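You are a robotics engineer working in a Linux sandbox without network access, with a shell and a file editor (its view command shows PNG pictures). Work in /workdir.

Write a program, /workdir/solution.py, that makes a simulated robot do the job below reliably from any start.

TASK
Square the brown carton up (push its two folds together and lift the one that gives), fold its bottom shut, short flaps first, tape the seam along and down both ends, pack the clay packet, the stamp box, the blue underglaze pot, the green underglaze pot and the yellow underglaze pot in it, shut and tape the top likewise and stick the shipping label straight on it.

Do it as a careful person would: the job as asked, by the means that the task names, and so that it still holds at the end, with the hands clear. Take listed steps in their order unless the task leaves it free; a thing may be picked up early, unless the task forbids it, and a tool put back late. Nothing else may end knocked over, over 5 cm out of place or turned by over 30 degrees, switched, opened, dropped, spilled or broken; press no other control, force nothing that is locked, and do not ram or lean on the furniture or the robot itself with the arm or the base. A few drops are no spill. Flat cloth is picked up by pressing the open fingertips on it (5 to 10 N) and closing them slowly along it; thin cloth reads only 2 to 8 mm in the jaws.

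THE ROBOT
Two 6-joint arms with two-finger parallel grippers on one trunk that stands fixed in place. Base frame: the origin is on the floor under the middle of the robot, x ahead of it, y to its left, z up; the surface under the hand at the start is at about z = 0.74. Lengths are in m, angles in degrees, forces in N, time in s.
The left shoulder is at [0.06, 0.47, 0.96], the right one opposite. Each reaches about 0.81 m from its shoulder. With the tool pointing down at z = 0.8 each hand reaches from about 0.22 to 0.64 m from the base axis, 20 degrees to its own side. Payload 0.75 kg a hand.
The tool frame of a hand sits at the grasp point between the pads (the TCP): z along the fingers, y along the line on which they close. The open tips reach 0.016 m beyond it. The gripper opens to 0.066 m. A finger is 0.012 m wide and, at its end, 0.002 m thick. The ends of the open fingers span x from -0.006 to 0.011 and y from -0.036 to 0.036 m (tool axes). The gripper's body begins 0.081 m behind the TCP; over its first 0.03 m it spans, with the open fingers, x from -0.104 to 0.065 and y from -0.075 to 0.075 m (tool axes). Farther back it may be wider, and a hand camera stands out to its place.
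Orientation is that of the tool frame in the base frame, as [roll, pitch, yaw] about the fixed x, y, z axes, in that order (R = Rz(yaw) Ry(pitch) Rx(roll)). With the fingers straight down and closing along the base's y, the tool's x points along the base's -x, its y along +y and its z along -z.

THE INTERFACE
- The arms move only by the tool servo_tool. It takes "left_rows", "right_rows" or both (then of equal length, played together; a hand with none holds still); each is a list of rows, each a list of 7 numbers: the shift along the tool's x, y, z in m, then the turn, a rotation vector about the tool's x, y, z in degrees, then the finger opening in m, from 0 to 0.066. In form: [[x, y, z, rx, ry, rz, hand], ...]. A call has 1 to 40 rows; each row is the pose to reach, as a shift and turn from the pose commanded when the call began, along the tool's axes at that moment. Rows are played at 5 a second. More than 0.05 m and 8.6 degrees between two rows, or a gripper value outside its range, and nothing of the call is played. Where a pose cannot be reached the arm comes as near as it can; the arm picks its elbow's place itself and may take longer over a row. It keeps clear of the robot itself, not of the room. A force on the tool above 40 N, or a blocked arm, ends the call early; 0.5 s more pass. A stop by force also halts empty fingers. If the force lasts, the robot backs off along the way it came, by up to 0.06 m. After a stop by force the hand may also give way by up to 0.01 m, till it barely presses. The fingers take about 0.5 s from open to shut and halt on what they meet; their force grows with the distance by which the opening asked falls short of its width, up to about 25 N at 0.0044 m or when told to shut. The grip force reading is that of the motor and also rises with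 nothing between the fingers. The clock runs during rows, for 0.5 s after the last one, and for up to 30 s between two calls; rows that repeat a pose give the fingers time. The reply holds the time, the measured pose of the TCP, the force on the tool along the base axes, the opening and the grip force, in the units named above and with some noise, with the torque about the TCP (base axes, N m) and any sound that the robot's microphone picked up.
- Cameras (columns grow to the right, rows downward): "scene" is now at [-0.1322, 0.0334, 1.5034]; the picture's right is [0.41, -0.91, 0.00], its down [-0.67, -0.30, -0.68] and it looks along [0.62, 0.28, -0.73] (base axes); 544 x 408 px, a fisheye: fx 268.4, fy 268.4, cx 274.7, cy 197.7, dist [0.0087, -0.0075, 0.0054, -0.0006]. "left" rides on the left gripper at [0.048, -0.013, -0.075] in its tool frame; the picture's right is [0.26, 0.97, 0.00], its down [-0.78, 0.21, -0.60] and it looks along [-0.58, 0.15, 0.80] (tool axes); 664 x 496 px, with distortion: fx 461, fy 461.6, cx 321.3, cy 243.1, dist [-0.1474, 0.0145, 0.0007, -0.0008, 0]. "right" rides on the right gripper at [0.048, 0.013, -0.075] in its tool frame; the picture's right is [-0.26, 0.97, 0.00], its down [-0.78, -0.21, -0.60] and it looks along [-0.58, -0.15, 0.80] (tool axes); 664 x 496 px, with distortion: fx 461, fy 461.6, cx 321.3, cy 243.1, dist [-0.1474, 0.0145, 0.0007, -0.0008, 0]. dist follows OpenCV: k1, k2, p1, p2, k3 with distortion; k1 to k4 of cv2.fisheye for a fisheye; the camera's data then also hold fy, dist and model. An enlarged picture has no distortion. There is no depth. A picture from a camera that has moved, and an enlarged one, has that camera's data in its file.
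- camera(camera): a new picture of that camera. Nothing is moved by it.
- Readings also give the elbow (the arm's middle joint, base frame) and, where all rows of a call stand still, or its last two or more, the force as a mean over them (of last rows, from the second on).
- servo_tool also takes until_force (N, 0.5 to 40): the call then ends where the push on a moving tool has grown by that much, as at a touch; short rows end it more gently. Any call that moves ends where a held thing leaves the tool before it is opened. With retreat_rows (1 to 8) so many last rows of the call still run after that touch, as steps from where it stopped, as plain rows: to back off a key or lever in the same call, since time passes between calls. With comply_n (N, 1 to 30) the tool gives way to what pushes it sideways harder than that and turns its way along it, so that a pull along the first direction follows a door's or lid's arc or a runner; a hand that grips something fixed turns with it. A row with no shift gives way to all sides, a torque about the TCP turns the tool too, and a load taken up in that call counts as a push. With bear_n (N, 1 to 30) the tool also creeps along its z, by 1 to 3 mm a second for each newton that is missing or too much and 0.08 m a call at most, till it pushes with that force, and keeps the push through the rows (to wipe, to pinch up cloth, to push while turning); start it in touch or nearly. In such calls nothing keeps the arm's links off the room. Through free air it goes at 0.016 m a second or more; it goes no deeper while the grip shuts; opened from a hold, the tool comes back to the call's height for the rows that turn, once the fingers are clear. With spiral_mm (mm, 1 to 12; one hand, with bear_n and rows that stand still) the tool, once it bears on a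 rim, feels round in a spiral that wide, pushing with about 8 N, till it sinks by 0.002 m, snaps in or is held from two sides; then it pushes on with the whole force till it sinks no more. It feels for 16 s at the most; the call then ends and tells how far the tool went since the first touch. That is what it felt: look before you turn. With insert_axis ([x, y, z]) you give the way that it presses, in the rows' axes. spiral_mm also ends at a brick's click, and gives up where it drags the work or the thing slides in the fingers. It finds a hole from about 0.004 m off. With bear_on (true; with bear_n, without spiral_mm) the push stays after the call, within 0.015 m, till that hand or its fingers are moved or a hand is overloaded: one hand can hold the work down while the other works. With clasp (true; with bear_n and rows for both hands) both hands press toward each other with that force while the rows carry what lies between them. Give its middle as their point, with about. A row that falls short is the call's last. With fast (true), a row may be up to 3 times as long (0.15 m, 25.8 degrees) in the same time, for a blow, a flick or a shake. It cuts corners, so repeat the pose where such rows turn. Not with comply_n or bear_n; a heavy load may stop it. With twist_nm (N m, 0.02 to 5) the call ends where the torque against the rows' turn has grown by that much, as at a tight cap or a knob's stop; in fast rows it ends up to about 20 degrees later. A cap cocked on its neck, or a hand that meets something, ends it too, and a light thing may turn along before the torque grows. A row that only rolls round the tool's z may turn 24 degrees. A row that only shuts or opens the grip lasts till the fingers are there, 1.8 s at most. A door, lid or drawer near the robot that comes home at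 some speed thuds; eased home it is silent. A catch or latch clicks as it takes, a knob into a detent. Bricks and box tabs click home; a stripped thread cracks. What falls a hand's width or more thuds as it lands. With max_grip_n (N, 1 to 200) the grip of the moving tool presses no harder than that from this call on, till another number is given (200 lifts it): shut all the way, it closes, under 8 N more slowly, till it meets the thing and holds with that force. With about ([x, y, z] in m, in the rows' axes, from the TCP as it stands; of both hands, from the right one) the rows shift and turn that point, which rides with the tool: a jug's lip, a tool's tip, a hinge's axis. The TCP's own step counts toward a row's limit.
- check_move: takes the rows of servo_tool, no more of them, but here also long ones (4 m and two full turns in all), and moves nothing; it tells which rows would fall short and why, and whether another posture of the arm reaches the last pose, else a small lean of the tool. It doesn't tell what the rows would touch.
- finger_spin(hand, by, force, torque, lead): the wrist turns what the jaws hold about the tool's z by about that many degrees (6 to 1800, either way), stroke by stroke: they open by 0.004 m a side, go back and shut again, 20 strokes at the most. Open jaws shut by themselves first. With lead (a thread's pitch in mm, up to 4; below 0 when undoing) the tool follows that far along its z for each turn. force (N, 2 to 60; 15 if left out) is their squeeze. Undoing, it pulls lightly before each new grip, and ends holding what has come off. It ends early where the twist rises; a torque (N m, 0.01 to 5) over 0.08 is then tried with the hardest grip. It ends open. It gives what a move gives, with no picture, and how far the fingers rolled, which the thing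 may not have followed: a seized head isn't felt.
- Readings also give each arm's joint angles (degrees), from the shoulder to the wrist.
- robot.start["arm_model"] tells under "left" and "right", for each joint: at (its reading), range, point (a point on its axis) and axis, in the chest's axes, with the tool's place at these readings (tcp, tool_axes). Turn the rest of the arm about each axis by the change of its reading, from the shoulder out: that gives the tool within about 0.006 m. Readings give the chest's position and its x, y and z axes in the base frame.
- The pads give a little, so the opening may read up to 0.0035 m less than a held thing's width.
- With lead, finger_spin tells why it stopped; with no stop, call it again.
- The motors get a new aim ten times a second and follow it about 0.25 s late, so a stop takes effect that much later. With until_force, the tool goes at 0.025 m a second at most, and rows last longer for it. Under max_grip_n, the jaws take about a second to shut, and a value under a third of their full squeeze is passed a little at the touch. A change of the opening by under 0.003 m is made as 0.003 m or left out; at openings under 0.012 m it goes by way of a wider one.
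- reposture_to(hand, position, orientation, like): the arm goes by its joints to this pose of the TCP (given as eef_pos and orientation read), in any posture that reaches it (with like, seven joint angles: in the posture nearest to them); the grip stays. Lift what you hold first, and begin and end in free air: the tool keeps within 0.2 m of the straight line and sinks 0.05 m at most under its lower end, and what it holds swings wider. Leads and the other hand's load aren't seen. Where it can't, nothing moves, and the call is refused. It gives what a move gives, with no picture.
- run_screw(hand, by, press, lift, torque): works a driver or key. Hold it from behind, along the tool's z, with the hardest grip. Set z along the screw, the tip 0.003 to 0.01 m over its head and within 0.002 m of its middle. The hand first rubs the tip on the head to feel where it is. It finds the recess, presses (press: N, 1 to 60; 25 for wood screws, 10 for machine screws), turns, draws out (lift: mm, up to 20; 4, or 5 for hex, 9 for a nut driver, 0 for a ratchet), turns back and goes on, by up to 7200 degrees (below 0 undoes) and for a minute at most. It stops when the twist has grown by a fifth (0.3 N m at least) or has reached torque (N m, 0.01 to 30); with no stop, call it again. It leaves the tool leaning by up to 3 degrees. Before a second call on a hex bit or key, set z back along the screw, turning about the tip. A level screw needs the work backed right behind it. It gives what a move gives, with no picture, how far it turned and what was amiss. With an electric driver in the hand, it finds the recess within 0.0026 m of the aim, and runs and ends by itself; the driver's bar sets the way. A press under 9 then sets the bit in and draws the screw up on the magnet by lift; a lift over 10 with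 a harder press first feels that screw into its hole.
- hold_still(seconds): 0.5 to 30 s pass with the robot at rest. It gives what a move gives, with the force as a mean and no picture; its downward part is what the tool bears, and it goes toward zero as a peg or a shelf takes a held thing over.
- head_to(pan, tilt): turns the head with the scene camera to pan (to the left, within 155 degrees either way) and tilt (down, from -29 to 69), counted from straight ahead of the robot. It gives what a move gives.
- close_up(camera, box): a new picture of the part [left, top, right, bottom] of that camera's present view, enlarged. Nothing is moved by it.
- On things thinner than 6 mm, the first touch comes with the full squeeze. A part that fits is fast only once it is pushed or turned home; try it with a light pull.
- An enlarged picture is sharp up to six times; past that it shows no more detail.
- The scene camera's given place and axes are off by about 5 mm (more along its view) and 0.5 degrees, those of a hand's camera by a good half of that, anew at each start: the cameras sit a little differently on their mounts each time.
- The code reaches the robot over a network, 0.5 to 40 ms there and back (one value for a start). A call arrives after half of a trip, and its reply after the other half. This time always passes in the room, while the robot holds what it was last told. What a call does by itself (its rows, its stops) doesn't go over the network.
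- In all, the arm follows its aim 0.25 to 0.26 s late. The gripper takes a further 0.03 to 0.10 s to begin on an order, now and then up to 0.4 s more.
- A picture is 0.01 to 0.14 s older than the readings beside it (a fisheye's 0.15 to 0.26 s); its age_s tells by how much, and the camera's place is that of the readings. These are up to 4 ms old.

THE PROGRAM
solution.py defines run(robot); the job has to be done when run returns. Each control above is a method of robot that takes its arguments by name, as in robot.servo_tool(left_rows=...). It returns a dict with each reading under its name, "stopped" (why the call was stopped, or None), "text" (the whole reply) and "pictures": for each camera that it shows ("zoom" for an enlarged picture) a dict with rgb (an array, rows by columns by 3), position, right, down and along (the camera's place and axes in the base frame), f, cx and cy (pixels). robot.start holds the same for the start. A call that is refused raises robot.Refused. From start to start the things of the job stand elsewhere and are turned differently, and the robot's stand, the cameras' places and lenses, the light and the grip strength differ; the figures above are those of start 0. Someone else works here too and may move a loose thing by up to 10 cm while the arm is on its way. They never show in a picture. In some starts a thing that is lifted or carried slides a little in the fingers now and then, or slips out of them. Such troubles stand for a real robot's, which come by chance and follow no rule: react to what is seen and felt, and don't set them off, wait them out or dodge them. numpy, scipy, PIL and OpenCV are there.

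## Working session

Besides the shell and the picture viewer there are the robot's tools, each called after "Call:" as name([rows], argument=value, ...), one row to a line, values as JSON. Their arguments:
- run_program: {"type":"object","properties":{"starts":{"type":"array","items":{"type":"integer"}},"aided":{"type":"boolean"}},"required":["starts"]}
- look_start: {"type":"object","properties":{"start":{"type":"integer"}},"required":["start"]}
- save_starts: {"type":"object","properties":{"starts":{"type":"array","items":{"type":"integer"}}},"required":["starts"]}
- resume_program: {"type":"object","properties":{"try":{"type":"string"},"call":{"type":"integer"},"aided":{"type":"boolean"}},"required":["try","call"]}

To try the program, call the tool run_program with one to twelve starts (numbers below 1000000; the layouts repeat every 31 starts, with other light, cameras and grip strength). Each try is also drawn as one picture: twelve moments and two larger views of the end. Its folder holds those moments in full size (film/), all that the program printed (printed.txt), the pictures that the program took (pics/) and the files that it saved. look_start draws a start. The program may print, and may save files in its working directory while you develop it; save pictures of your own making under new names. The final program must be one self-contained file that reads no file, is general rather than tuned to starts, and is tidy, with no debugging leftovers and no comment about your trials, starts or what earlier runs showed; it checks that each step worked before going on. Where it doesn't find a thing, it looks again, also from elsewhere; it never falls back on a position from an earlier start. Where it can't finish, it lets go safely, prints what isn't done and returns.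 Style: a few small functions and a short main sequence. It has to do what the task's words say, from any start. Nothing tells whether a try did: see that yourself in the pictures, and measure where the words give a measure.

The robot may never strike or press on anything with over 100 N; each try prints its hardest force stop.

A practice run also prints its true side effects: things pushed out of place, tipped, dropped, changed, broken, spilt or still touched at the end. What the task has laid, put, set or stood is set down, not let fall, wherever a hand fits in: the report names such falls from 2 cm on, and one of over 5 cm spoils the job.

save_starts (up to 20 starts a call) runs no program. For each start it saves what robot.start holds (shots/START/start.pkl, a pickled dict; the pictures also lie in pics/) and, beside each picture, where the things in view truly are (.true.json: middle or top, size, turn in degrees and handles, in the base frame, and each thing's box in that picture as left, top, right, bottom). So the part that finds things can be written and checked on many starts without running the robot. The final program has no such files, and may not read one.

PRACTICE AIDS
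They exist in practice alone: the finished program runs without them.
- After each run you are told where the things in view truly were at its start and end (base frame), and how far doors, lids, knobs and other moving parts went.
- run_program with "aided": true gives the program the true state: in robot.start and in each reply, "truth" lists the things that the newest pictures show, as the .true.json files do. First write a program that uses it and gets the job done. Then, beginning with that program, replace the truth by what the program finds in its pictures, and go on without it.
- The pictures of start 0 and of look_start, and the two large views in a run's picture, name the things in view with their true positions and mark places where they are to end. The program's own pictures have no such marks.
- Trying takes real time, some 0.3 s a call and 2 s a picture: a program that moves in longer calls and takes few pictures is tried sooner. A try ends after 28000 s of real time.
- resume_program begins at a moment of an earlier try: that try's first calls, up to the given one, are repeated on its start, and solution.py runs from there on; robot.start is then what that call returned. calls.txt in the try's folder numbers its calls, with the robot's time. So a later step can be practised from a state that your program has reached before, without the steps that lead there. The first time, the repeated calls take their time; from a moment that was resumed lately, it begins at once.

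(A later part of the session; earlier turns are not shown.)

```bash
cd /workdir; ls dev; cat dev/p4_tape.py; cat dev/e15.py
```

```text
all.py
b.sh
dbg.py
e1.py
e10.py
e11.py
e12.py
e13.py
e14.py
e15.py
e2.py
e3.py
e4.py
e5.py
e6.py
e7.py
e8.py
e9.py
gunlib.py
k.sh
l.sh
lib.py
m.py
mock.py
old
p0_base.py
p2_moves.py
p3_flaps.py
p4_tape.py
p5_items.py
x10.py
x10_ok.py


# ---------------------------------------------------------------- the tape gun

# The gun's axes: x from the middle of the handle to the nose, z up as it lies on its side.
ROLLER, NOSE, GUN_MIDDLE = vec(0.235, -0.033, 0), vec(0.247, 0, -0.029), vec(0.11, 0.01, 0)
PIVOT = 36
GUN_GRIP = Way(vec(0.035, 0, -0.002), frame(sloped(X, 90 - PIVOT), x=X))


def with_gun(point, place, axes, grip=0, push=None, held=GUN_GRIP):
    """The waypoint that brings that point of the gun to place."""
    return Way(place + axes @ (held.p - point), axes @ held.R, grip, push)


def on_its_nose(handle, yaw, tilt, grip=0, push=None):
    """The gun tipped up from where it lies. Up to PIVOT it turns between the fingers of the upright hand."""
    way = with_gun(NOSE, handle + rot(Z, yaw) @ NOSE, rot(Z, yaw) @ rot(Y, tilt), grip, push)
    return way._replace(R=rot(Z, yaw) @ rot(Y, max(tilt, PIVOT)) @ GUN_GRIP.R)


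def reachable_yaw(arm, handle, yaw):
    """The turn nearest to yaw at which the wrist can tip the gun up."""
    for change in sorted(range(-25, 26), key=abs):
        joints = [arm.solve(*on_its_nose(handle, yaw + change, tilt)[:2]) for tilt in (0, PIVOT, 50)]
        if all(q is not None and q[4] > 0 and abs(q[5] - joints[0][5]) < 90 for q in joints):
            return yaw + change
    raise Failure('the tape gun is out of reach')


def gun_aloft(box):
    return with_gun(GUN_GRIP.p, vec(0.4, -0.4, 1.14), rot(Z, azimuth(box.t) + 90) @ rot(Y, 55))


def take_gun(bot, handle, yaw, box):
    right = bot.right
    way = on_its_nose(handle, yaw, 0, 0.05)
    bot.swing({right: way._replace(p=way.p + Z * 0.2)})
    bot.fly({right: way._replace(p=way.p + Z * 0.04)})
    bot.fly({right: way}, 0.06)
    bot.move({right: [Way(grip=0)] * 7}, max_grip_n=12)
    bot.move({right: [on_its_nose(handle, yaw, tilt, 0, Z * 2.5) for tilt in (12, 24, PIVOT)]}, 0.06)
    bot.move({right: [Way()] * 4}, max_grip_n=200)
    bot.move({right: on_its_nose(handle, yaw, 50)})
    right.hold(4.5, *(GUN_GRIP.R.T @ (point - GUN_GRIP.p) for point in (GUN_MIDDLE, ROLLER)))
    bot.fly({right: Way(right.goal.p + Z * 0.1, push=ZERO)})
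    bot.swing({right: gun_aloft(box)})


def put_gun_back(bot, handle, yaw, box):
    right = bot.right
    way = on_its_nose(handle, yaw, 50)
    bot.fly({right: gun_aloft(box)})
    bot.swing({right: way._replace(p=way.p + Z * 0.1)})
    bot.move({right: [way._replace(p=way.p + Z * 0.03), on_its_nose(handle, yaw, PIVOT, 0, -Z * 2)]}, 0.06)
    right.hold(0, ZERO, ZERO)
    bot.move({right: [on_its_nose(handle, yaw, tilt, 0, -Z * 2) for tilt in (PIVOT, PIVOT, PIVOT, 24, 12, 0, 0)]}, 0.06, max_grip_n=12)
    bot.move({right: [Way(grip=0.05, push=ZERO)] * 3}, max_grip_n=200)
    bot.fly({right: Way(right.goal.p + Z * 0.2)})


class Roller:
    """Steers the gun's roller in the carton's axes: along the seam, across it and up."""

    def __init__(self, bot, box):
        self.bot, self.arm, self.top = bot, bot.right, box.top
        self.axes = np.column_stack([box.t, box.s, Z])
        self.at, self.pitch, self.push, self.held = None, None, ZERO, GUN_GRIP

    def felt(self):
        return (self.arm.p + self.arm.R @ self.arm.lever - self.top) @ self.axes

    def way(self):
        """The handle is raised by pitch from the way that the gun rolls."""
        t, s, _ = self.axes.T
        x = -t * cos(self.pitch) - Z * sin(self.pitch)
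        return with_gun(ROLLER, self.top + self.axes @ self.at, np.column_stack([x, np.cross(-s, x), -s]), 0, self.axes @ self.push, self.held)

    def go(self, step=ZERO, pitch=None, push=None, speed=0.045):
        self.at = self.at + step
        self.pitch = self.pitch if pitch is None else pitch
        self.push = self.push if push is None else push
        if not self.bot.move({self.arm: self.way()}, speed):
            raise Failure('the tape gun is stuck')
        rep(self.bot, Box(self.top, *self.axes.T[:2]), mm(self.at) + ' ' + str(self.pitch))

    def straighten(self):
        """Turn the hand by as much as the gun has turned in it."""
        off = true_roller(self.bot, Box(self.top, *self.axes.T[:2]))[1] - self.felt()[1]
        self.held = self.held._replace(R=rot(Y, -np.degrees(off / 0.2)) @ self.held.R)
        self.arm.lever = self.held.R.T @ (ROLLER - self.held.p)
        log('straighten', round(off * 1000), round(self.felt()[1] * 1000))

    def bear(self, push):
        """Creep along push till the roller bears on the carton with that force."""
        way = unit(push)
        for _ in range(6):
            before = self.felt()
            self.go(way * ((before - self.at) @ way), push=push)
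            if (self.felt() - before) @ way < 0.002:
                return
        raise Failure('the roller does not meet the carton')

    def anchor(self):
        """Press on till the tape is heard to take."""
        self.bot.heard.clear()
        for _ in range(12):
            self.go(X * 0.006, push=X * 3)
            if 'rip' in self.bot.heard:
                self.at[0] = self.felt()[0]
                return
        raise Failure('the tape does not take')

    def find_edge(self, step):
        """Roll on till the roller drops round the edge."""
        way = unit(self.push)
        for _ in range(12):
            self.go(step)
            if (self.felt() - self.at) @ way > 0.008:
                self.at = self.at + (self.felt() - self.at) * (1, 0, 1)
                return
        raise Failure('the roller does not come round the edge')


def roll_tape(bot, box):
    """Up the far end, along the seam and down the near end, the left hand keeping the carton shut and in place."""
    left, right = bot.arms
    roller = Roller(bot, box)
    roller.at, roller.pitch = vec(-0.07, 0, 0.05), 100
    bot.fly({right: roller.way()}, 0.12)
    bot.zoom(box.top - box.t * 0.07, 0.13)
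    roller.straighten()
    roller.go()
    roller.go(vec(-0.09, 0, 0), 104, speed=0.12)
    roller.go(vec(0, 0, -0.09), 108, speed=0.12)
    roller.anchor()
    roller.go(Z * 0.025, push=X * 5)
    roller.find_edge(Z * 0.007)
    roller.go(X * 0.015, 106, vec(1, 0, -3))
    roller.bear(-Z * 5)
    bot.zoom(box.top - box.t * 0.07, 0.13)
    roller.straighten()
    roller.go(X * 0.1, 82, vec(1, 0, -5))
    slant = frame(sloped(rot(Z, -39) @ -box.t, 50), x=-X)
    bot.fly({left: [Way(push=ZERO), Way(left.goal.p + Z * 0.03 + box.t * 0.02), Way(left.goal.p + Z * 0.05 + box.t * 0.06 + box.s * 0.12),
                    left.touch(box.top + box.s * 0.16 + Z * 0.05, slant, 0)]})
    roller.bear(-Z * 5)
    bot.zoom(box.top, 0.15)
    roller.straighten()
    roller.go(X * 0.045, 62, vec(1, 0, -4))
    roller.go(X * 0.025, 44, -Z * 3)
    spot = box.top - box.t * 0.02 + box.s * 0.02
    bot.fly({left: left.touch(spot + Z * 0.04, slant)})
    bot.move({left: left.touch(spot + Z * 0.003, slant, 0, -Z * 12)}, 0.04)
    roller.go(X * 0.01, 30)
    roller.bear(-Z * 3)
    bot.zoom(box.top, 0.2)
    roller.find_edge(X * 0.007)
    roller.go(Z * 0.004, 28, -X * 2)
    roller.bear(-X * 5)
    roller.go(-Z * 0.02)
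    roller.go(-Z * 0.02)
    roller.go(pitch=45)
    roller.go(pitch=60)
    roller.go(X * 0.04, push=ZERO, speed=0.1)
    roller.go(Z * 0.11, 75, speed=0.12)
    bot.fly({left: [Way(push=ZERO), Way(left.goal.p + Z * 0.03), Way(left.goal.p + Z * 0.1 + Y * 0.15)]})
def main(b):
    L,R=b.arms; b.quiet=True
    box=box_at(vec(.406,-.052,.854),131); H=vec(.362,-.482,.769); yaw=reachable_yaw(R,H,-17)
    roll_tape(b,box); put_gun_back(b,H,yaw,box); b.picture('scene'); b.gun(); b.zoom(box.top,.17); b.angles()
    b.swing({R:at_tip(box.top-box.t*.19+Z*.03,frame(sloped(box.t,85),x=-box.t),.066)}); b.picture('right')
```

```bash
cd /workdir; cat dev/p0_base.py; cat dev/dbg.py; cat dev/b.sh dev/l.sh
```

```text
from collections import namedtuple

import cv2
import numpy as np
from scipy.optimize import least_squares
from scipy.spatial.transform import Rotation

TABLE = 0.74
X, Y, Z = np.eye(3)
ZERO = np.zeros(3)


class Failure(Exception):
    """A step did not work."""


# ---------------------------------------------------------------- geometry

def vec(*values):
    return np.array(values, float)


def norm(v):
    return float(np.linalg.norm(v))


def unit(v):
    return np.asarray(v, float) / norm(v)


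def cos(degrees):
    return np.cos(np.radians(degrees))


def sin(degrees):
    return np.sin(np.radians(degrees))


def wrap(degrees, period=360):
    return (degrees + period / 2) % period - period / 2


def heading(degrees):
    return vec(cos(degrees), sin(degrees), 0)


def azimuth(v):
    return float(np.degrees(np.arctan2(v[1], v[0])))


def level(p, z=0.0):
    return vec(p[0], p[1], z)


def turned(rotvec):
    return Rotation.from_rotvec(rotvec, degrees=True).as_matrix()


def rot(axis, degrees):
    return turned(unit(axis) * degrees)


def rotvec(R):
    return Rotation.from_matrix(R).as_rotvec(degrees=True)


def frame(z, y=None, x=None):
    """Tool axes with the fingers along z, and y or x as near as can be to the one given."""
    z = unit(z)
    y = unit(np.cross(z, x) if y is None else y - np.dot(y, z) * z)
    return np.column_stack([np.cross(y, z), y, z])


def sloped(direction, degrees):
    """A level direction, tipped down."""
    return direction * cos(degrees) - Z * sin(degrees)


DOWN = frame(-Z, Y)


# ---------------------------------------------------------------- arms

UPPER_ARM, FOREARM, HAND, BEND = 0.3058, 0.3, 0.1997, 11.27
TIP, OPEN, REACH = 0.016, 0.066, 0.58
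JOINT_RANGE = np.array([[-172, 172], [-100, 68], [5, 175], [-172, 172], [-102, 124], [-172, 172]])
STIFFNESS = vec(75, 230, 160, 100, 170, 12)
FRICTION = vec(0.25, 0.5, 0.38, 0.14, 0.12, 0.38)
SAG = vec(0, 0.4, 0.1, 0, 0, 0)

# A waypoint: place, axes, opening, and the force that the hand is to exert. None keeps what was.
Way = namedtuple('Way', 'p R grip push', defaults=(None,) * 4)


class Arm:
    """The readings, the aim and the kinematics of one arm."""

    def __init__(self, side, reply):
        self.side, self.sign = side, 1 if side == 'left' else -1
        self.shoulder = vec(0.06, 0.47 * self.sign, 0.96)
        self.hold(0, ZERO, ZERO)
        self.read(reply)
        self.aim_here(min(self.width, OPEN))

    def read(self, reply):
        key = self.side + '_'
        if key + 'eef_pos' in reply:
            self.p = np.array(reply[key + 'eef_pos'])
            self.R = Rotation.from_euler('xyz', reply[key + 'orientation'], degrees=True).as_matrix()
            self.force = np.array(reply[key + 'contact_force'])
            self.width = reply[key + 'width']
            self.q = np.array(reply[key + 'joint angles'])[[0, 1, 3, 4, 5, 6]]

    def hold(self, weight, middle, lever):
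        """The weight in the hand, its middle and the point that pushes (tool axes)."""
        self.weight, self.middle, self.lever = weight, middle, lever

    def aim_here(self, grip):
        self.goal = Way(self.p, self.R, grip, ZERO)
        self.command = (self.p, self.R)
        self.goal_q, self.slack = self.q, np.zeros(6)

    def chain(self, q):
        """The tool's place and axes, the joints' axes and a point on each."""
        base = rot(Z, -self.sign * q[0])
        elbow = self.shoulder + base @ rot(Y, q[1] + BEND) @ Z * UPPER_ARM
        fore = base @ rot(Y, q[1] + q[2])
        wrist = elbow + fore @ Z * FOREARM
        roll = fore @ rot(Z, -self.sign * q[3])
        R = roll @ rot(Y, q[4]) @ rot(Z, -self.sign * q[5])
        axes = [-self.sign * Z, base @ Y, base @ Y, -self.sign * fore @ Z, roll @ Y, -self.sign * R @ Z]
        return wrist + R @ Z * HAND, R, np.array(axes), np.array([self.shoulder] * 2 + [elbow] + [wrist] * 3)

    def solve(self, p, R, near=None):
        """Joint angles for a pose (those nearest to near, else with the wrist bent down), or None."""
        w = p - R @ Z * HAND - self.shoulder
        d = norm(w)
        if not 0.1 < d < UPPER_ARM + FOREARM - 0.003:
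            return None
        lean = np.degrees(np.arctan2(norm(w[:2]), w[2]))
        upper = lean - np.degrees(np.arccos((UPPER_ARM ** 2 + d * d - FOREARM ** 2) / (2 * UPPER_ARM * d))) - BEND
        fore = lean + np.degrees(np.arccos((FOREARM ** 2 + d * d - UPPER_ARM ** 2) / (2 * FOREARM * d)))
        M = (rot(Z, azimuth(w)) @ rot(Y, fore)).T @ R
        found = []
        for s in (1, -1):
            q = vec(-self.sign * azimuth(w), upper, fore - upper, -self.sign * azimuth(s * M[:, 2]),
                    s * np.degrees(np.arccos(np.clip(M[2, 2], -1, 1))), -self.sign * azimuth(s * M[2] * (-1, 1, 1)))
            if np.all((q > JOINT_RANGE[:, 0]) & (q < JOINT_RANGE[:, 1])):
                found.append(q)
        if near is not None:
            found.sort(key=lambda q: norm(q - near))
        return found[0] if found else None

    def compensate(self, way):
        """The pose to command so that the soft joints come to rest at way and exert its push."""
        q = self.solve(way.p, way.R, self.goal_q)
        if q is None:
            return way.p, way.R
        self.slack = np.clip(self.slack + (q - self.goal_q) * 4, -FRICTION, FRICTION)
        self.goal_q = q
        _, _, axes, points = self.chain(q)
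        torque = sum(np.sum(axes * np.cross(way.p + way.R @ at - points, force), axis=1)
                     for at, force in ((self.lever, way.push), (self.middle, Z * self.weight)))
        return self.chain(q + self.slack - SAG + np.degrees(torque / STIFFNESS))[:2]

    def trim(self, gain=0.8):
        """Take what the free arm misses its goal by as an offset of the command."""
        p, R = self.command
        self.command = (p + gain * (self.p - self.goal.p), turned(gain * rotvec(self.R @ self.goal.R.T)) @ R)

    def tip(self):
        return self.p + self.R @ Z * TIP

    def touch(self, point, R, grip=None, push=None):
        """The waypoint with the fingertips at point; the hand leans from R as far as its reach needs."""
        axis = np.cross(R @ Z, point - self.shoulder)
        for lean in range(45):
            leant = rot(axis, lean) @ R
            if norm(point - leant @ Z * (HAND + TIP) - self.shoulder) < REACH:
                break
        return Way(point - leant @ Z * TIP, leant, grip, push)


def between(a, b, t):
    return Way(a.p + (b.p - a.p) * t, turned(rotvec(b.R @ a.R.T) * t) @ a.R, b.grip, a.push + (b.push - a.push) * t)


def at_tip(point, R, grip=None, push=None, across=0.0):
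    """The waypoint that puts the fingertips (or the point across from their middle) at point."""
    return Way(point - R @ vec(0, across, TIP), R, grip, push)


class Robot:
    """Both arms and the cameras."""

    def __init__(self, api):
        self.api = api
        self.left, self.right = Arm('left', api.start), Arm('right', api.start)
        self.arms = (self.left, self.right)
        self.scene, self.heard = api.start['pictures'].get('scene'), []

    def call(self, name, **arguments):
        reply = getattr(self.api, name)(**arguments)
        for arm in self.arms:
            arm.read(reply)
        self.heard += [sound for line in reply['text'].splitlines() if line.startswith('heard:') for sound in line[6:].replace(',', ' ').split()]
        return reply

    def move(self, paths, speed=0.08, turn=30, **options):
        """Play {arm: waypoints} together, waypoint by waypoint. False if the arms were stopped."""
        paths = {arm: [path] if isinstance(path, Way) else list(path) for arm, path in paths.items()}
        steps, last = [], {arm: arm.goal for arm in paths}
        for i in range(max(map(len, paths.values()))):
            ends = {arm: Way(*(old if new is None else new for new, old in zip(path[min(i, len(path) - 1)], last[arm])))
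                    for arm, path in paths.items()}
            seconds = max(max(norm(ends[a].p - last[a].p) / speed, norm(rotvec(ends[a].R @ last[a].R.T)) / turn,
                              norm(ends[a].push - last[a].push) / 15) for a in paths)
            count = max(1, int(np.ceil(seconds * 5 - 1e-6)))
            steps += [{a: between(last[a], ends[a], (k + 1) / count) for a in paths} for k in range(count)]
            last = ends
        return all(self.play(steps[i:i + 38], options) for i in range(0, len(steps), 38))

    def play(self, steps, options):
        tracks = {arm: [(*arm.compensate(step[arm]), step[arm].grip) for step in steps] for arm in steps[0]}
        gap = max(max(norm(t[0][0] - a.command[0]) / 0.045, norm(rotvec(t[0][1] @ a.command[1].T)) / 8)
                  for a, t in tracks.items())
        rows = {}
        for arm, track in tracks.items():
            p0, R0 = arm.command
            first = [(*between(Way(p0, R0, 0, ZERO), Way(*track[0][:2], 0, ZERO), k / np.ceil(gap))[:2], track[0][2])
                     for k in range(1, int(np.ceil(gap)))]
            rows[arm.side + '_rows'] = [[*map(float, R0.T @ (p - p0)), *map(float, rotvec(R0.T @ R)), float(grip)]
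                                        for p, R, grip in first + track]
        reply = self.call('servo_tool', **rows, **options)
        for arm, track in tracks.items():
            arm.goal, arm.command = steps[-1][arm], track[-1][:2]
            if reply['stopped']:
                arm.aim_here(arm.goal.grip)
        return not reply['stopped']

    def fly(self, paths, speed=0.17, turn=36):
        """A move through free air."""
        if not self.move(paths, speed, turn):
            raise Failure('an arm met something on its way')
        for arm in paths:
            arm.trim()

    def swing(self, goals, speed=0.17):
        """Go to {arm: waypoint} by the joints."""
        ends = {arm: arm.solve(way.p, way.R) for arm, way in goals.items()}
        if any(q is None for q in ends.values()):
            raise Failure('a pose is out of reach')
        poses = {arm: [arm.chain(arm.goal_q + (q - arm.goal_q) * t)[:2] for t in np.linspace(0, 1, 201)]
                 for arm, q in ends.items()}
        pace = np.max([[max(norm(b[0] - a[0]) / speed, norm(rotvec(b[1] @ a[1].T)) / 36) for a, b in zip(ps, ps[1:])]
                       for ps in poses.values()], axis=0).cumsum()
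        marks = np.searchsorted(pace, np.linspace(0, pace[-1], int(pace[-1] * 5.5) + 2)[1:] - 1e-9) + 1
        self.fly({arm: [Way(*ps[k], goals[arm].grip, goals[arm].push) for k in marks] for arm, ps in poses.items()},
                 speed * 1.1, 39)

    def picture(self, camera):
        picture = self.call('camera', camera=camera)['pictures'][camera]
        if camera == 'scene':
            self.scene = picture
        return picture

    def look(self, pan, tilt):
        self.call('head_to', pan=pan, tilt=tilt)
        return self.picture('scene')

    def zoom(self, point, radius):
        """An enlarged picture from the head's camera of what lies within radius of point."""
        u, v = project(self.scene, point)[0]
        half = radius / norm(point - self.scene['position']) * self.scene['f']
        height, width = self.scene['rgb'].shape[:2]
        box = [max(0, u - half), max(0, v - half), min(width - 1, u + half), min(height - 1, v + half)]
        return self.call('close_up', camera='scene', box=[int(b) for b in box])['pictures']['zoom']


# ---------------------------------------------------------------- cameras

def lens(picture):
    matrix = np.array([[picture['f'], 0, picture['cx']], [0, picture.get('fy', picture['f']), picture['cy']], [0, 0, 1]])
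    axes = np.array([picture['right'], picture['down'], picture['along']], float)
    return matrix, np.array(picture.get('dist', np.zeros(5)), float), axes


def project(picture, points):
    matrix, dist, axes = lens(picture)
    q = (np.reshape(points, (-1, 3)) - picture['position']) @ axes.T
    flat = q[:, :2] / np.maximum(q[:, 2:], 1e-3)
    if picture.get('model') == 'fisheye':
        return cv2.fisheye.distortPoints(flat[:, None], matrix, dist)[:, 0]
    r2 = np.minimum(np.sum(flat ** 2, axis=1, keepdims=True), 2)
    return flat * (1 + dist[0] * r2 + dist[1] * r2 ** 2) * matrix.diagonal()[:2] + matrix[:2, 2]


def rays(picture, pixels):
    matrix, dist, axes = lens(picture)
    undistort = cv2.fisheye.undistortPoints if picture.get('model') == 'fisheye' else cv2.undistortPoints
    flat = undistort(np.array(pixels, float).reshape(-1, 1, 2), matrix, dist)[:, 0]
    return flat @ axes[:2] + axes[2]


def on_level(picture, pixels, z):
    d = rays(picture, pixels)
    return picture['position'] + d * ((z - picture['position'][2]) / d[:, 2:])

# ---- DEV ONLY
import builtins, json, pickle
np.set_printoptions(precision=4, suppress=True, linewidth=200)
LOG = None
RESUME = None
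def log(*a):
    global LOG
    if LOG is None: LOG = open('log.txt', 'w')
    builtins.print(*a, file=LOG, flush=True)
def mm(v): return ','.join(str(int(round(x * 1000))) for x in v)
def ii(v): return ','.join(str(int(round(x))) for x in v)
Arm.__str__ = lambda s: f"{s.side[0].upper()} p{mm(s.p)} e{mm(s.p-s.goal.p)} r{ii(rotvec(s.R@s.goal.R.T))} f{ii(s.force)} w{s.width*1000:.0f} q{ii(s.q)} |"
_Robot = Robot
class Robot(_Robot):
    def __init__(s, api):
        s.n = 0; s.last = api.start; s.quiet = False; s.mem = {}; s.heard = []
        if RESUME:
            s.api = api; st = pickle.loads(RESUME); s.n = st['n']; s.mem = st['mem']
            s.left, s.right = Arm.__new__(Arm), Arm.__new__(Arm); s.arms = (s.left, s.right)
            for a, k in zip(s.arms, ('left', 'right')): a.hold(0, ZERO, ZERO); a.__dict__.update(st[k]); a.goal = Way(*a.goal); a.goal_q = a.q
            s.scene = dict(st['scene'], rgb=np.zeros((408, 544, 3), np.uint8))
        else: super().__init__(api)
        s.sf = open('state.pkl', 'wb')
    def save(s):
        st = dict(n=s.n, mem=s.mem, scene={k: v for k, v in s.scene.items() if k != 'rgb'}, **{a.side: dict(a.__dict__, goal=tuple(a.goal)) for a in s.arms})
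        pickle.dump(st, s.sf); s.sf.flush()
    def call(s, name, **kw):
        s.save(); s.n += 1
        r = s.last = super().call(name, **kw)
        if name == 'servo_tool':
            extra = [l for l in r['text'].split('\n') if l and not l.startswith(('t:', 'left', 'right', 'chest', 'head', 'stops so far', 'truth'))]
            if extra: log('   !', s.n, *[e[:300] for e in extra])
        return r
    def play(s, steps, options):
        for a in steps[0]:
            q = a.goal_q
            for i, st in enumerate(steps):
                q2 = a.solve(st[a].p, st[a].R, q)
                if q2 is None: log('   ! no IK', s.n + 1, a.side, i, mm(st[a].p), 'd', round(norm(st[a].p - st[a].R @ Z * HAND - a.shoulder), 3)); break
                if np.abs(q2 - q).max() > 40: log('   ! jump', s.n + 1, a.side, i, ii(q), ii(q2))
                q = q2
        ok = super().play(steps, options)
        if not s.quiet or not ok: log(s.n, *steps[0])
        return ok
    def truth(s):
        t = s.last.get('truth') or []
        return {x['name']: x for x in t}
    def angles(s):
        T = s.truth()
        log('   T', ' '.join(sorted(''.join(w[0] for w in k.split()[2:4]) + '=' + str(round(t['now'])) for k, t in T.items() if 'now' in t)), *[(mm(t.get('centre', t.get('top'))), t.get('yaw'), t.get('tilt')) for k, t in T.items() if k in ('brown carton', 'brown carton inside')])
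    def st(s, box, k=''):
        T = s.truth(); B = lambda p: mm([(np.array(p) - box.top) @ a for a in (box.t, box.s, Z)])
        log(k, *[n[0] + ':' + B(T['brown carton ' + n + ' wall']['centre']) for n in ('left', 'right') if 'brown carton ' + n + ' wall' in T], *[a.side[0].upper() + B(a.tip()) + ' e' + mm(a.p - a.goal.p) for a in s.arms],
            ' '.join(sorted(''.join(w[0] for w in k.split()[2:4]) + '=' + str(round(t['now'])) for k, t in T.items() if 'now' in t and 'back wall' not in k and 'right wall' not in k)))
    def gun(s):
        t = s.truth().get('red tape gun'); log('   G', t and {k: v for k, v in t.items() if k in ('centre', 'yaw', 'tilt', 'handles', 'foot_top_z')})
    def parts(s, word='carton'):
        for k, t in s.truth().items():
            if word in k: log('   P', k, *[t[x] for x in ('centre', 'top', 'size', 'yaw', 'tilt', 'now', 'foot_top_z') if x in t])
def rep(b,box,k=''):
    R=b.right; g=b.truth().get('red tape gun'); T=b.truth()
    ang=' '.join(sorted(''.join(w[0] for w in n.split()[2:4])+'='+str(round(t['now'])) for n,t in T.items() if 'now' in t and 'back wall' not in n and 'right wall' not in n))
    B=lambda p:mm([(np.array(p)-box.top)@a for a in(box.t,box.s,Z)])
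    if not g: return log(k,'no gun',ang)
    h=np.array(g['handles'][0]); d=unit(np.array(g['centre'])-h); G0=R.R@GUN_GRIP.R.T; gz=unit(np.cross(d,G0[:,1])); gx=cos(11)*d-sin(11)*np.cross(gz,d); gy=np.cross(gz,gx)
    log(k,'true',B(h+gx*ROLLER[0]+gy*ROLLER[1]),'be',round(np.degrees(np.arctan2(-gx[2],-gx@box.t))),'read',B(R.p+R.R@R.lever),'w',R.width,*[n[0]+':'+B(T['brown carton '+n+' wall']['centre']) for n in('left',) if 'brown carton '+n+' wall' in T],*[x for x in ang.split() if not 86<int(x[3:])<96])
def loadpic(f):
    p = json.load(open(f[:-4] + '.json')); p['rgb'] = cv2.imread(f)[..., ::-1].copy()
    for k in ('position', 'right', 'down', 'along'): p[k] = np.array(p[k])
    return p
def run(api):
    b = Robot(api)
    try: main(b)
    except Failure as e:
        import traceback; log('FAILURE', e, [(f.name, f.lineno) for f in traceback.extract_tb(e.__traceback__)][1:])
    finally: b.save()
def true_goods(b):
    b.picture('scene'); out={}
    for k,t in b.truth().items():
        n=k.replace(' underglaze','')
        if n in GOODS: out[n]=Place(np.array(t['centre']),t['yaw'] if 'pot' not in n else 90)
    return out
def true_box(b,z=None,near=110):
    b.picture('scene'); T=b.truth(); C=lambda n:T.get('brown carton'+n) and np.array(T['brown carton'+n]['centre'])
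    f,k,l,r=C(''),C(' back wall'),C(' left wall'),C(' right wall')
    if f is not None and k is not None: c=(f+k)/2; az=azimuth(f-k)+90
    elif l is not None and r is not None: c=(l+r)/2; az=azimuth(l-r)
    else: log('   no walls',[n for n in T if 'carton' in n]); return Box(*b.mem['box'])
    box=box_at(level(c,z or c[2]+.052),near+wrap(az-near,180)); b.mem['box']=tuple(box); log('   box',mm(box.top),round(azimuth(box.t),1),'c',mm(c),*([round(azimuth(l-r)%180,1)] if l is not None and r is not None else [])); return box
def true_roller(b,box):
    b.picture('scene'); R=b.right; g=b.truth().get('red tape gun')
    h=np.array(g['handles'][0]); d=unit(np.array(g['centre'])-h); G0=R.R@GUN_GRIP.R.T; gz=unit(np.cross(d,G0[:,1])); gx=cos(11)*d-sin(11)*np.cross(gz,d); gy=np.cross(gz,gx)
    return (h+gx*ROLLER[0]+gy*ROLLER[1]-box.top)@np.column_stack([box.t,box.s,Z])
#!/bin/bash
# b.sh NAME [RUN CALL]
cd /workdir; cat dev/p?_*.py dev/dbg.py > dev/all.py; cat dev/all.py dev/$1.py > solution.py
if [ -n "$2" ]; then python3 - "$2" "$3" <<'PY'
import sys,glob,pickle
sys.path.insert(0,'/workdir/dev')
d=sorted(glob.glob(f'/workdir/runs/{sys.argv[1]}*'))[0]
f=open(d+'/state.pkl','rb'); st=[]
while True:
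    try: st.append(pickle.load(f))
    except EOFError: break
st=[x for x in st if x['n']==int(sys.argv[2])][-1]
open('/workdir/solution.py','a').write(f'\nRESUME = {pickle.dumps(st)!r}\n'); print(d)
PY
fi
python3 -m py_compile solution.py
#!/bin/bash
d=$(ls -td /workdir/runs/*$2/ | head -1); cat $d/log.txt | sed 's/ [a-z][bt]=-\?0\b//g; s/(the readings.*//; s/; the commanded pose.*//' | if [ "$1" = q ]; then cat; else sed 's/ q[-0-9,]*//g'; fi | cut -c1-250; tail -8 $d/printed.txt
```

Call:
resume_program(try="065_start22", call=308, aided=true)

```text
start 22: the program ran to its end; ended at 660 s after 48 calls; force stops 0; side effects: carton front top is still touched; tape gun is still touched; picture: runs/066_start22/film.png
truly, at the start (base frame, m): brown carton middle [0.429, -0.042, 0.742], turned -90.0 degrees; clay packet middle [0.393, 0.279, 0.759], turned 7.0 degrees; brown carton inside top [0.38, -0.042, 0.818], turned -90.0 degrees; stamp box middle [0.492, 0.137, 0.756], turned -51.0 degrees; blue underglaze pot middle [0.34, 0.128, 0.763], turned -78.0 degrees; green underglaze pot middle [0.501, 0.263, 0.763], turned 10.0 degrees; yellow underglaze pot middle [0.318, 0.215, 0.763], turned 116.0 degrees; shipping label middle [0.613, 0.182, 0.815], turned -79.0 degrees; brown carton left bottom flap middle [0.339, -0.007, 0.748], turned to 0.0 degrees (shut 90.0, open 0.0); brown carton front bottom flap middle [0.335, -0.042, 0.742], turned to 0.0 degrees (shut 90.0, open 0.0); label feeder middle [0.639, 0.186, 0.777], turned -79.0 degrees; brown carton left wall middle [0.429, -0.007, 0.748], turned to 2.0 degrees (shut 90.0, open 0.0); brown carton back bottom flap middle [0.335, -0.192, 0.751], turned to 0.0 degrees (shut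 90.0, open 0.0); brown carton left top flap middle [0.519, -0.007, 0.748], turned to 0.0 degrees (shut 90.0, open 0.0); brown carton back wall middle [0.429, -0.192, 0.751], turned to 178.0 degrees (shut 90.0, open 0.0); middle mould piece middle [0.5, 0.579, 0.779], turned -85.0 degrees
truly, at the end (base frame, m): brown carton middle [0.464, -0.002, 0.797], turned -49.0 degrees; shipping label middle [0.613, 0.182, 0.815], turned -79.0 degrees; brown carton front top flap middle [0.435, -0.027, 0.853], turned to 89.7 degrees (shut 90.0, open 0.0); brown carton back top flap middle [0.381, -0.082, 0.853], turned to 90.3 degrees (shut 90.0, open 0.0); brown carton right top flap middle [0.455, -0.111, 0.846], turned to 94.3 degrees (shut 90.0, open 0.0); brown carton left top flap middle [0.36, 0.002, 0.849], turned to 90.2 degrees (shut 90.0, open 0.0); red tape gun middle [0.268, 0.087, 0.978], turned -55.0 degrees; brown carton back wall middle [0.352, -0.107, 0.797], turned to 92.4 degrees (shut 90.0, open 0.0); brown carton right wall middle [0.481, -0.139, 0.797], turned to 87.6 degrees (shut 90.0, open 0.0); brown carton left wall middle [0.334, 0.03, 0.797], turned to 87.6 degrees (shut 90.0, open 0.0); leaflet middle [0.704, -0.16, 0.873], turned -88.0 degrees; label feeder middle [0.639, 0.186, 0.777], turned -79.0 degrees
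truly, parts that move: brown carton left bottom flap turns from 90 (shut) to 0 (open) degrees: 0 at the start, 0 to 0 on the way, 0 at the end; brown carton front bottom flap turns from 90 (shut) to 0 (open) degrees: 0 at the start, 0 to 0 on the way, 0 at the end; brown carton left wall turns from 90 (shut) to 0 (open) degrees: 2 at the start, 2 to 87.6 on the way, 87.6 at the end; brown carton back bottom flap turns from 90 (shut) to 0 (open) degrees: 0 at the start, 0 to 0 on the way, 0 at the end; brown carton left top flap turns from 90 (shut) to 0 (open) degrees: 0 at the start, 0 to 91.1 on the way, 90.2 at the end; brown carton back wall turns from 90 (shut) to 0 (open) degrees: 178 at the start, 92.4 to 178 on the way, 92.4 at the end; brown carton front top flap turns from 90 (shut) to 0 (open) degrees: 86.9 at the start, 86.9 to 89.7 on the way, 89.7 at the end; brown carton back top flap turns from 90 (shut) to 0 (open) degrees: 90.4 at the start, 90.3 to 90.4 on the way, 90.3 at the end
```

```bash
cd /workdir; dev/l.sh | sed 's/ l:.*//; s/ w 0.0/ w/'
```

```text
straighten 20 20
-70,0,50 100 true -64,5,50 be 102 read -70,2,51 w217
-160,0,50 104 true -163,-1,48 be 104 read -164,0,50 w217
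-160,0,-40 108 true -164,5,-44 be 108 read -161,4,-39 w217
-154,0,-40 108 true -136,2,-47 be 110 read -133,4,-42 w217
-148,0,-40 108 true -131,3,-46 be 111 read -129,4,-42 w217
-142,0,-40 108 true -127,3,-46 be 111 read -127,4,-43 w217
-136,0,-40 108 true -128,3,-46 be 110 read -127,4,-42 w217
-130,0,-40 108 true -128,4,-47 be 109 read -126,4,-41 w217
-124,0,-40 108 true -128,4,-48 be 108 read -124,4,-42 w217
   ! 321 heard: rip
-118,0,-40 108 true -128,3,-49 be 108 read -122,4,-42 w219
   ! 322 heard: rip
-122,0,-15 108 true -128,10,-28 be 107 read -118,2,-20 w222
-122,0,-8 108 true -128,8,-21 be 106 read -117,1,-12 w222
   ! 324 heard: rip
-122,0,-1 108 true -127,10,-14 be 107 read -117,1,-5 w222
-122,0,6 108 true -128,12,-8 be 107 read -117,2,2 w222
-122,0,13 108 true -126,14,2 be 107 read -117,3,11 w224
   ! 327 heard: rip
-122,0,20 108 true -116,14,14 be 108 read -106,3,22 w224
-91,0,22 106 true -111,11,15 be 104 read -104,4,21 w222
-91,0,21 106 true -112,11,14 be 104 read -109,5,19 w219
-91,0,19 106 true -111,10,15 be 104 read -110,5,18 w219
straighten 5 10
   ! 333 heard: rip, rip, rip
9,0,19 82 true 26,-1,13 be 86 read 12,3,18 w217
9,0,18 82 true 27,-4,13 be 86 read 12,3,18 w217
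straighten -7 -4
   ! 338 heard: rip, rip
54,0,18 62 true 64,1,12 be 65 read 53,7,24 w217
79,0,18 44 true 74,1,13 be 45 read 72,7,24 w217
89,0,18 30 true 86,-23,12 be 29 read 86,6,19 w217
89,0,19 30 true 86,-20,11 be 29 read 86,5,19 w217
   ! no IK 345 right 0 242,140,1002 d 0.606
96,0,19 30 true 88,-20,11 be 29 read 88,5,18 w217
   ! no IK 346 right 0 237,145,1002 d 0.611
103,0,19 30 true 89,-20,11 be 29 read 88,5,18 w217
   ! no IK 347 right 0 233,150,1002 d 0.616
110,0,19 30 true 89,-21,12 be 28 read 89,5,17 w219
   ! no IK 348 right 0 228,156,1002 d 0.622
117,0,19 30 true 88,-20,12 be 28 read 89,5,17 w219
   ! no IK 349 right 0 224,161,1002 d 0.627
124,0,19 30 true 89,-23,11 be 28 read 90,4,16 w219
   ! no IK 350 right 0 219,166,1002 d 0.632
131,0,19 30 true 89,-23,11 be 28 read 90,4,16 w219
   ! no IK 351 right 0 214,171,1002 d 0.638
138,0,19 30 true 89,-22,12 be 28 read 91,3,17 w219
   ! no IK 352 right 0 210,177,1002 d 0.643
145,0,19 30 true 92,-21,11 be 29 read 91,3,16 w219
   ! no IK 353 right 0 205,182,1002 d 0.649
152,0,19 30 true 92,-22,11 be 29 read 92,3,16 w219
   ! no IK 354 right 0 201,187,1002 d 0.654
159,0,19 30 true 94,-23,12 be 29 read 93,2,16 w219
   ! no IK 355 right 0 196,193,1002 d 0.66
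166,0,19 30 true 92,-23,13 be 28 read 93,2,16 w219
   ! no IK 356 right 0 191,198,1002 d 0.665
173,0,19 30 true 95,-26,12 be 28 read 96,0,16 w219
FAILURE the roller does not come round the edge [('main', 777), ('roll_tape', 597), ('find_edge', 561)]
```

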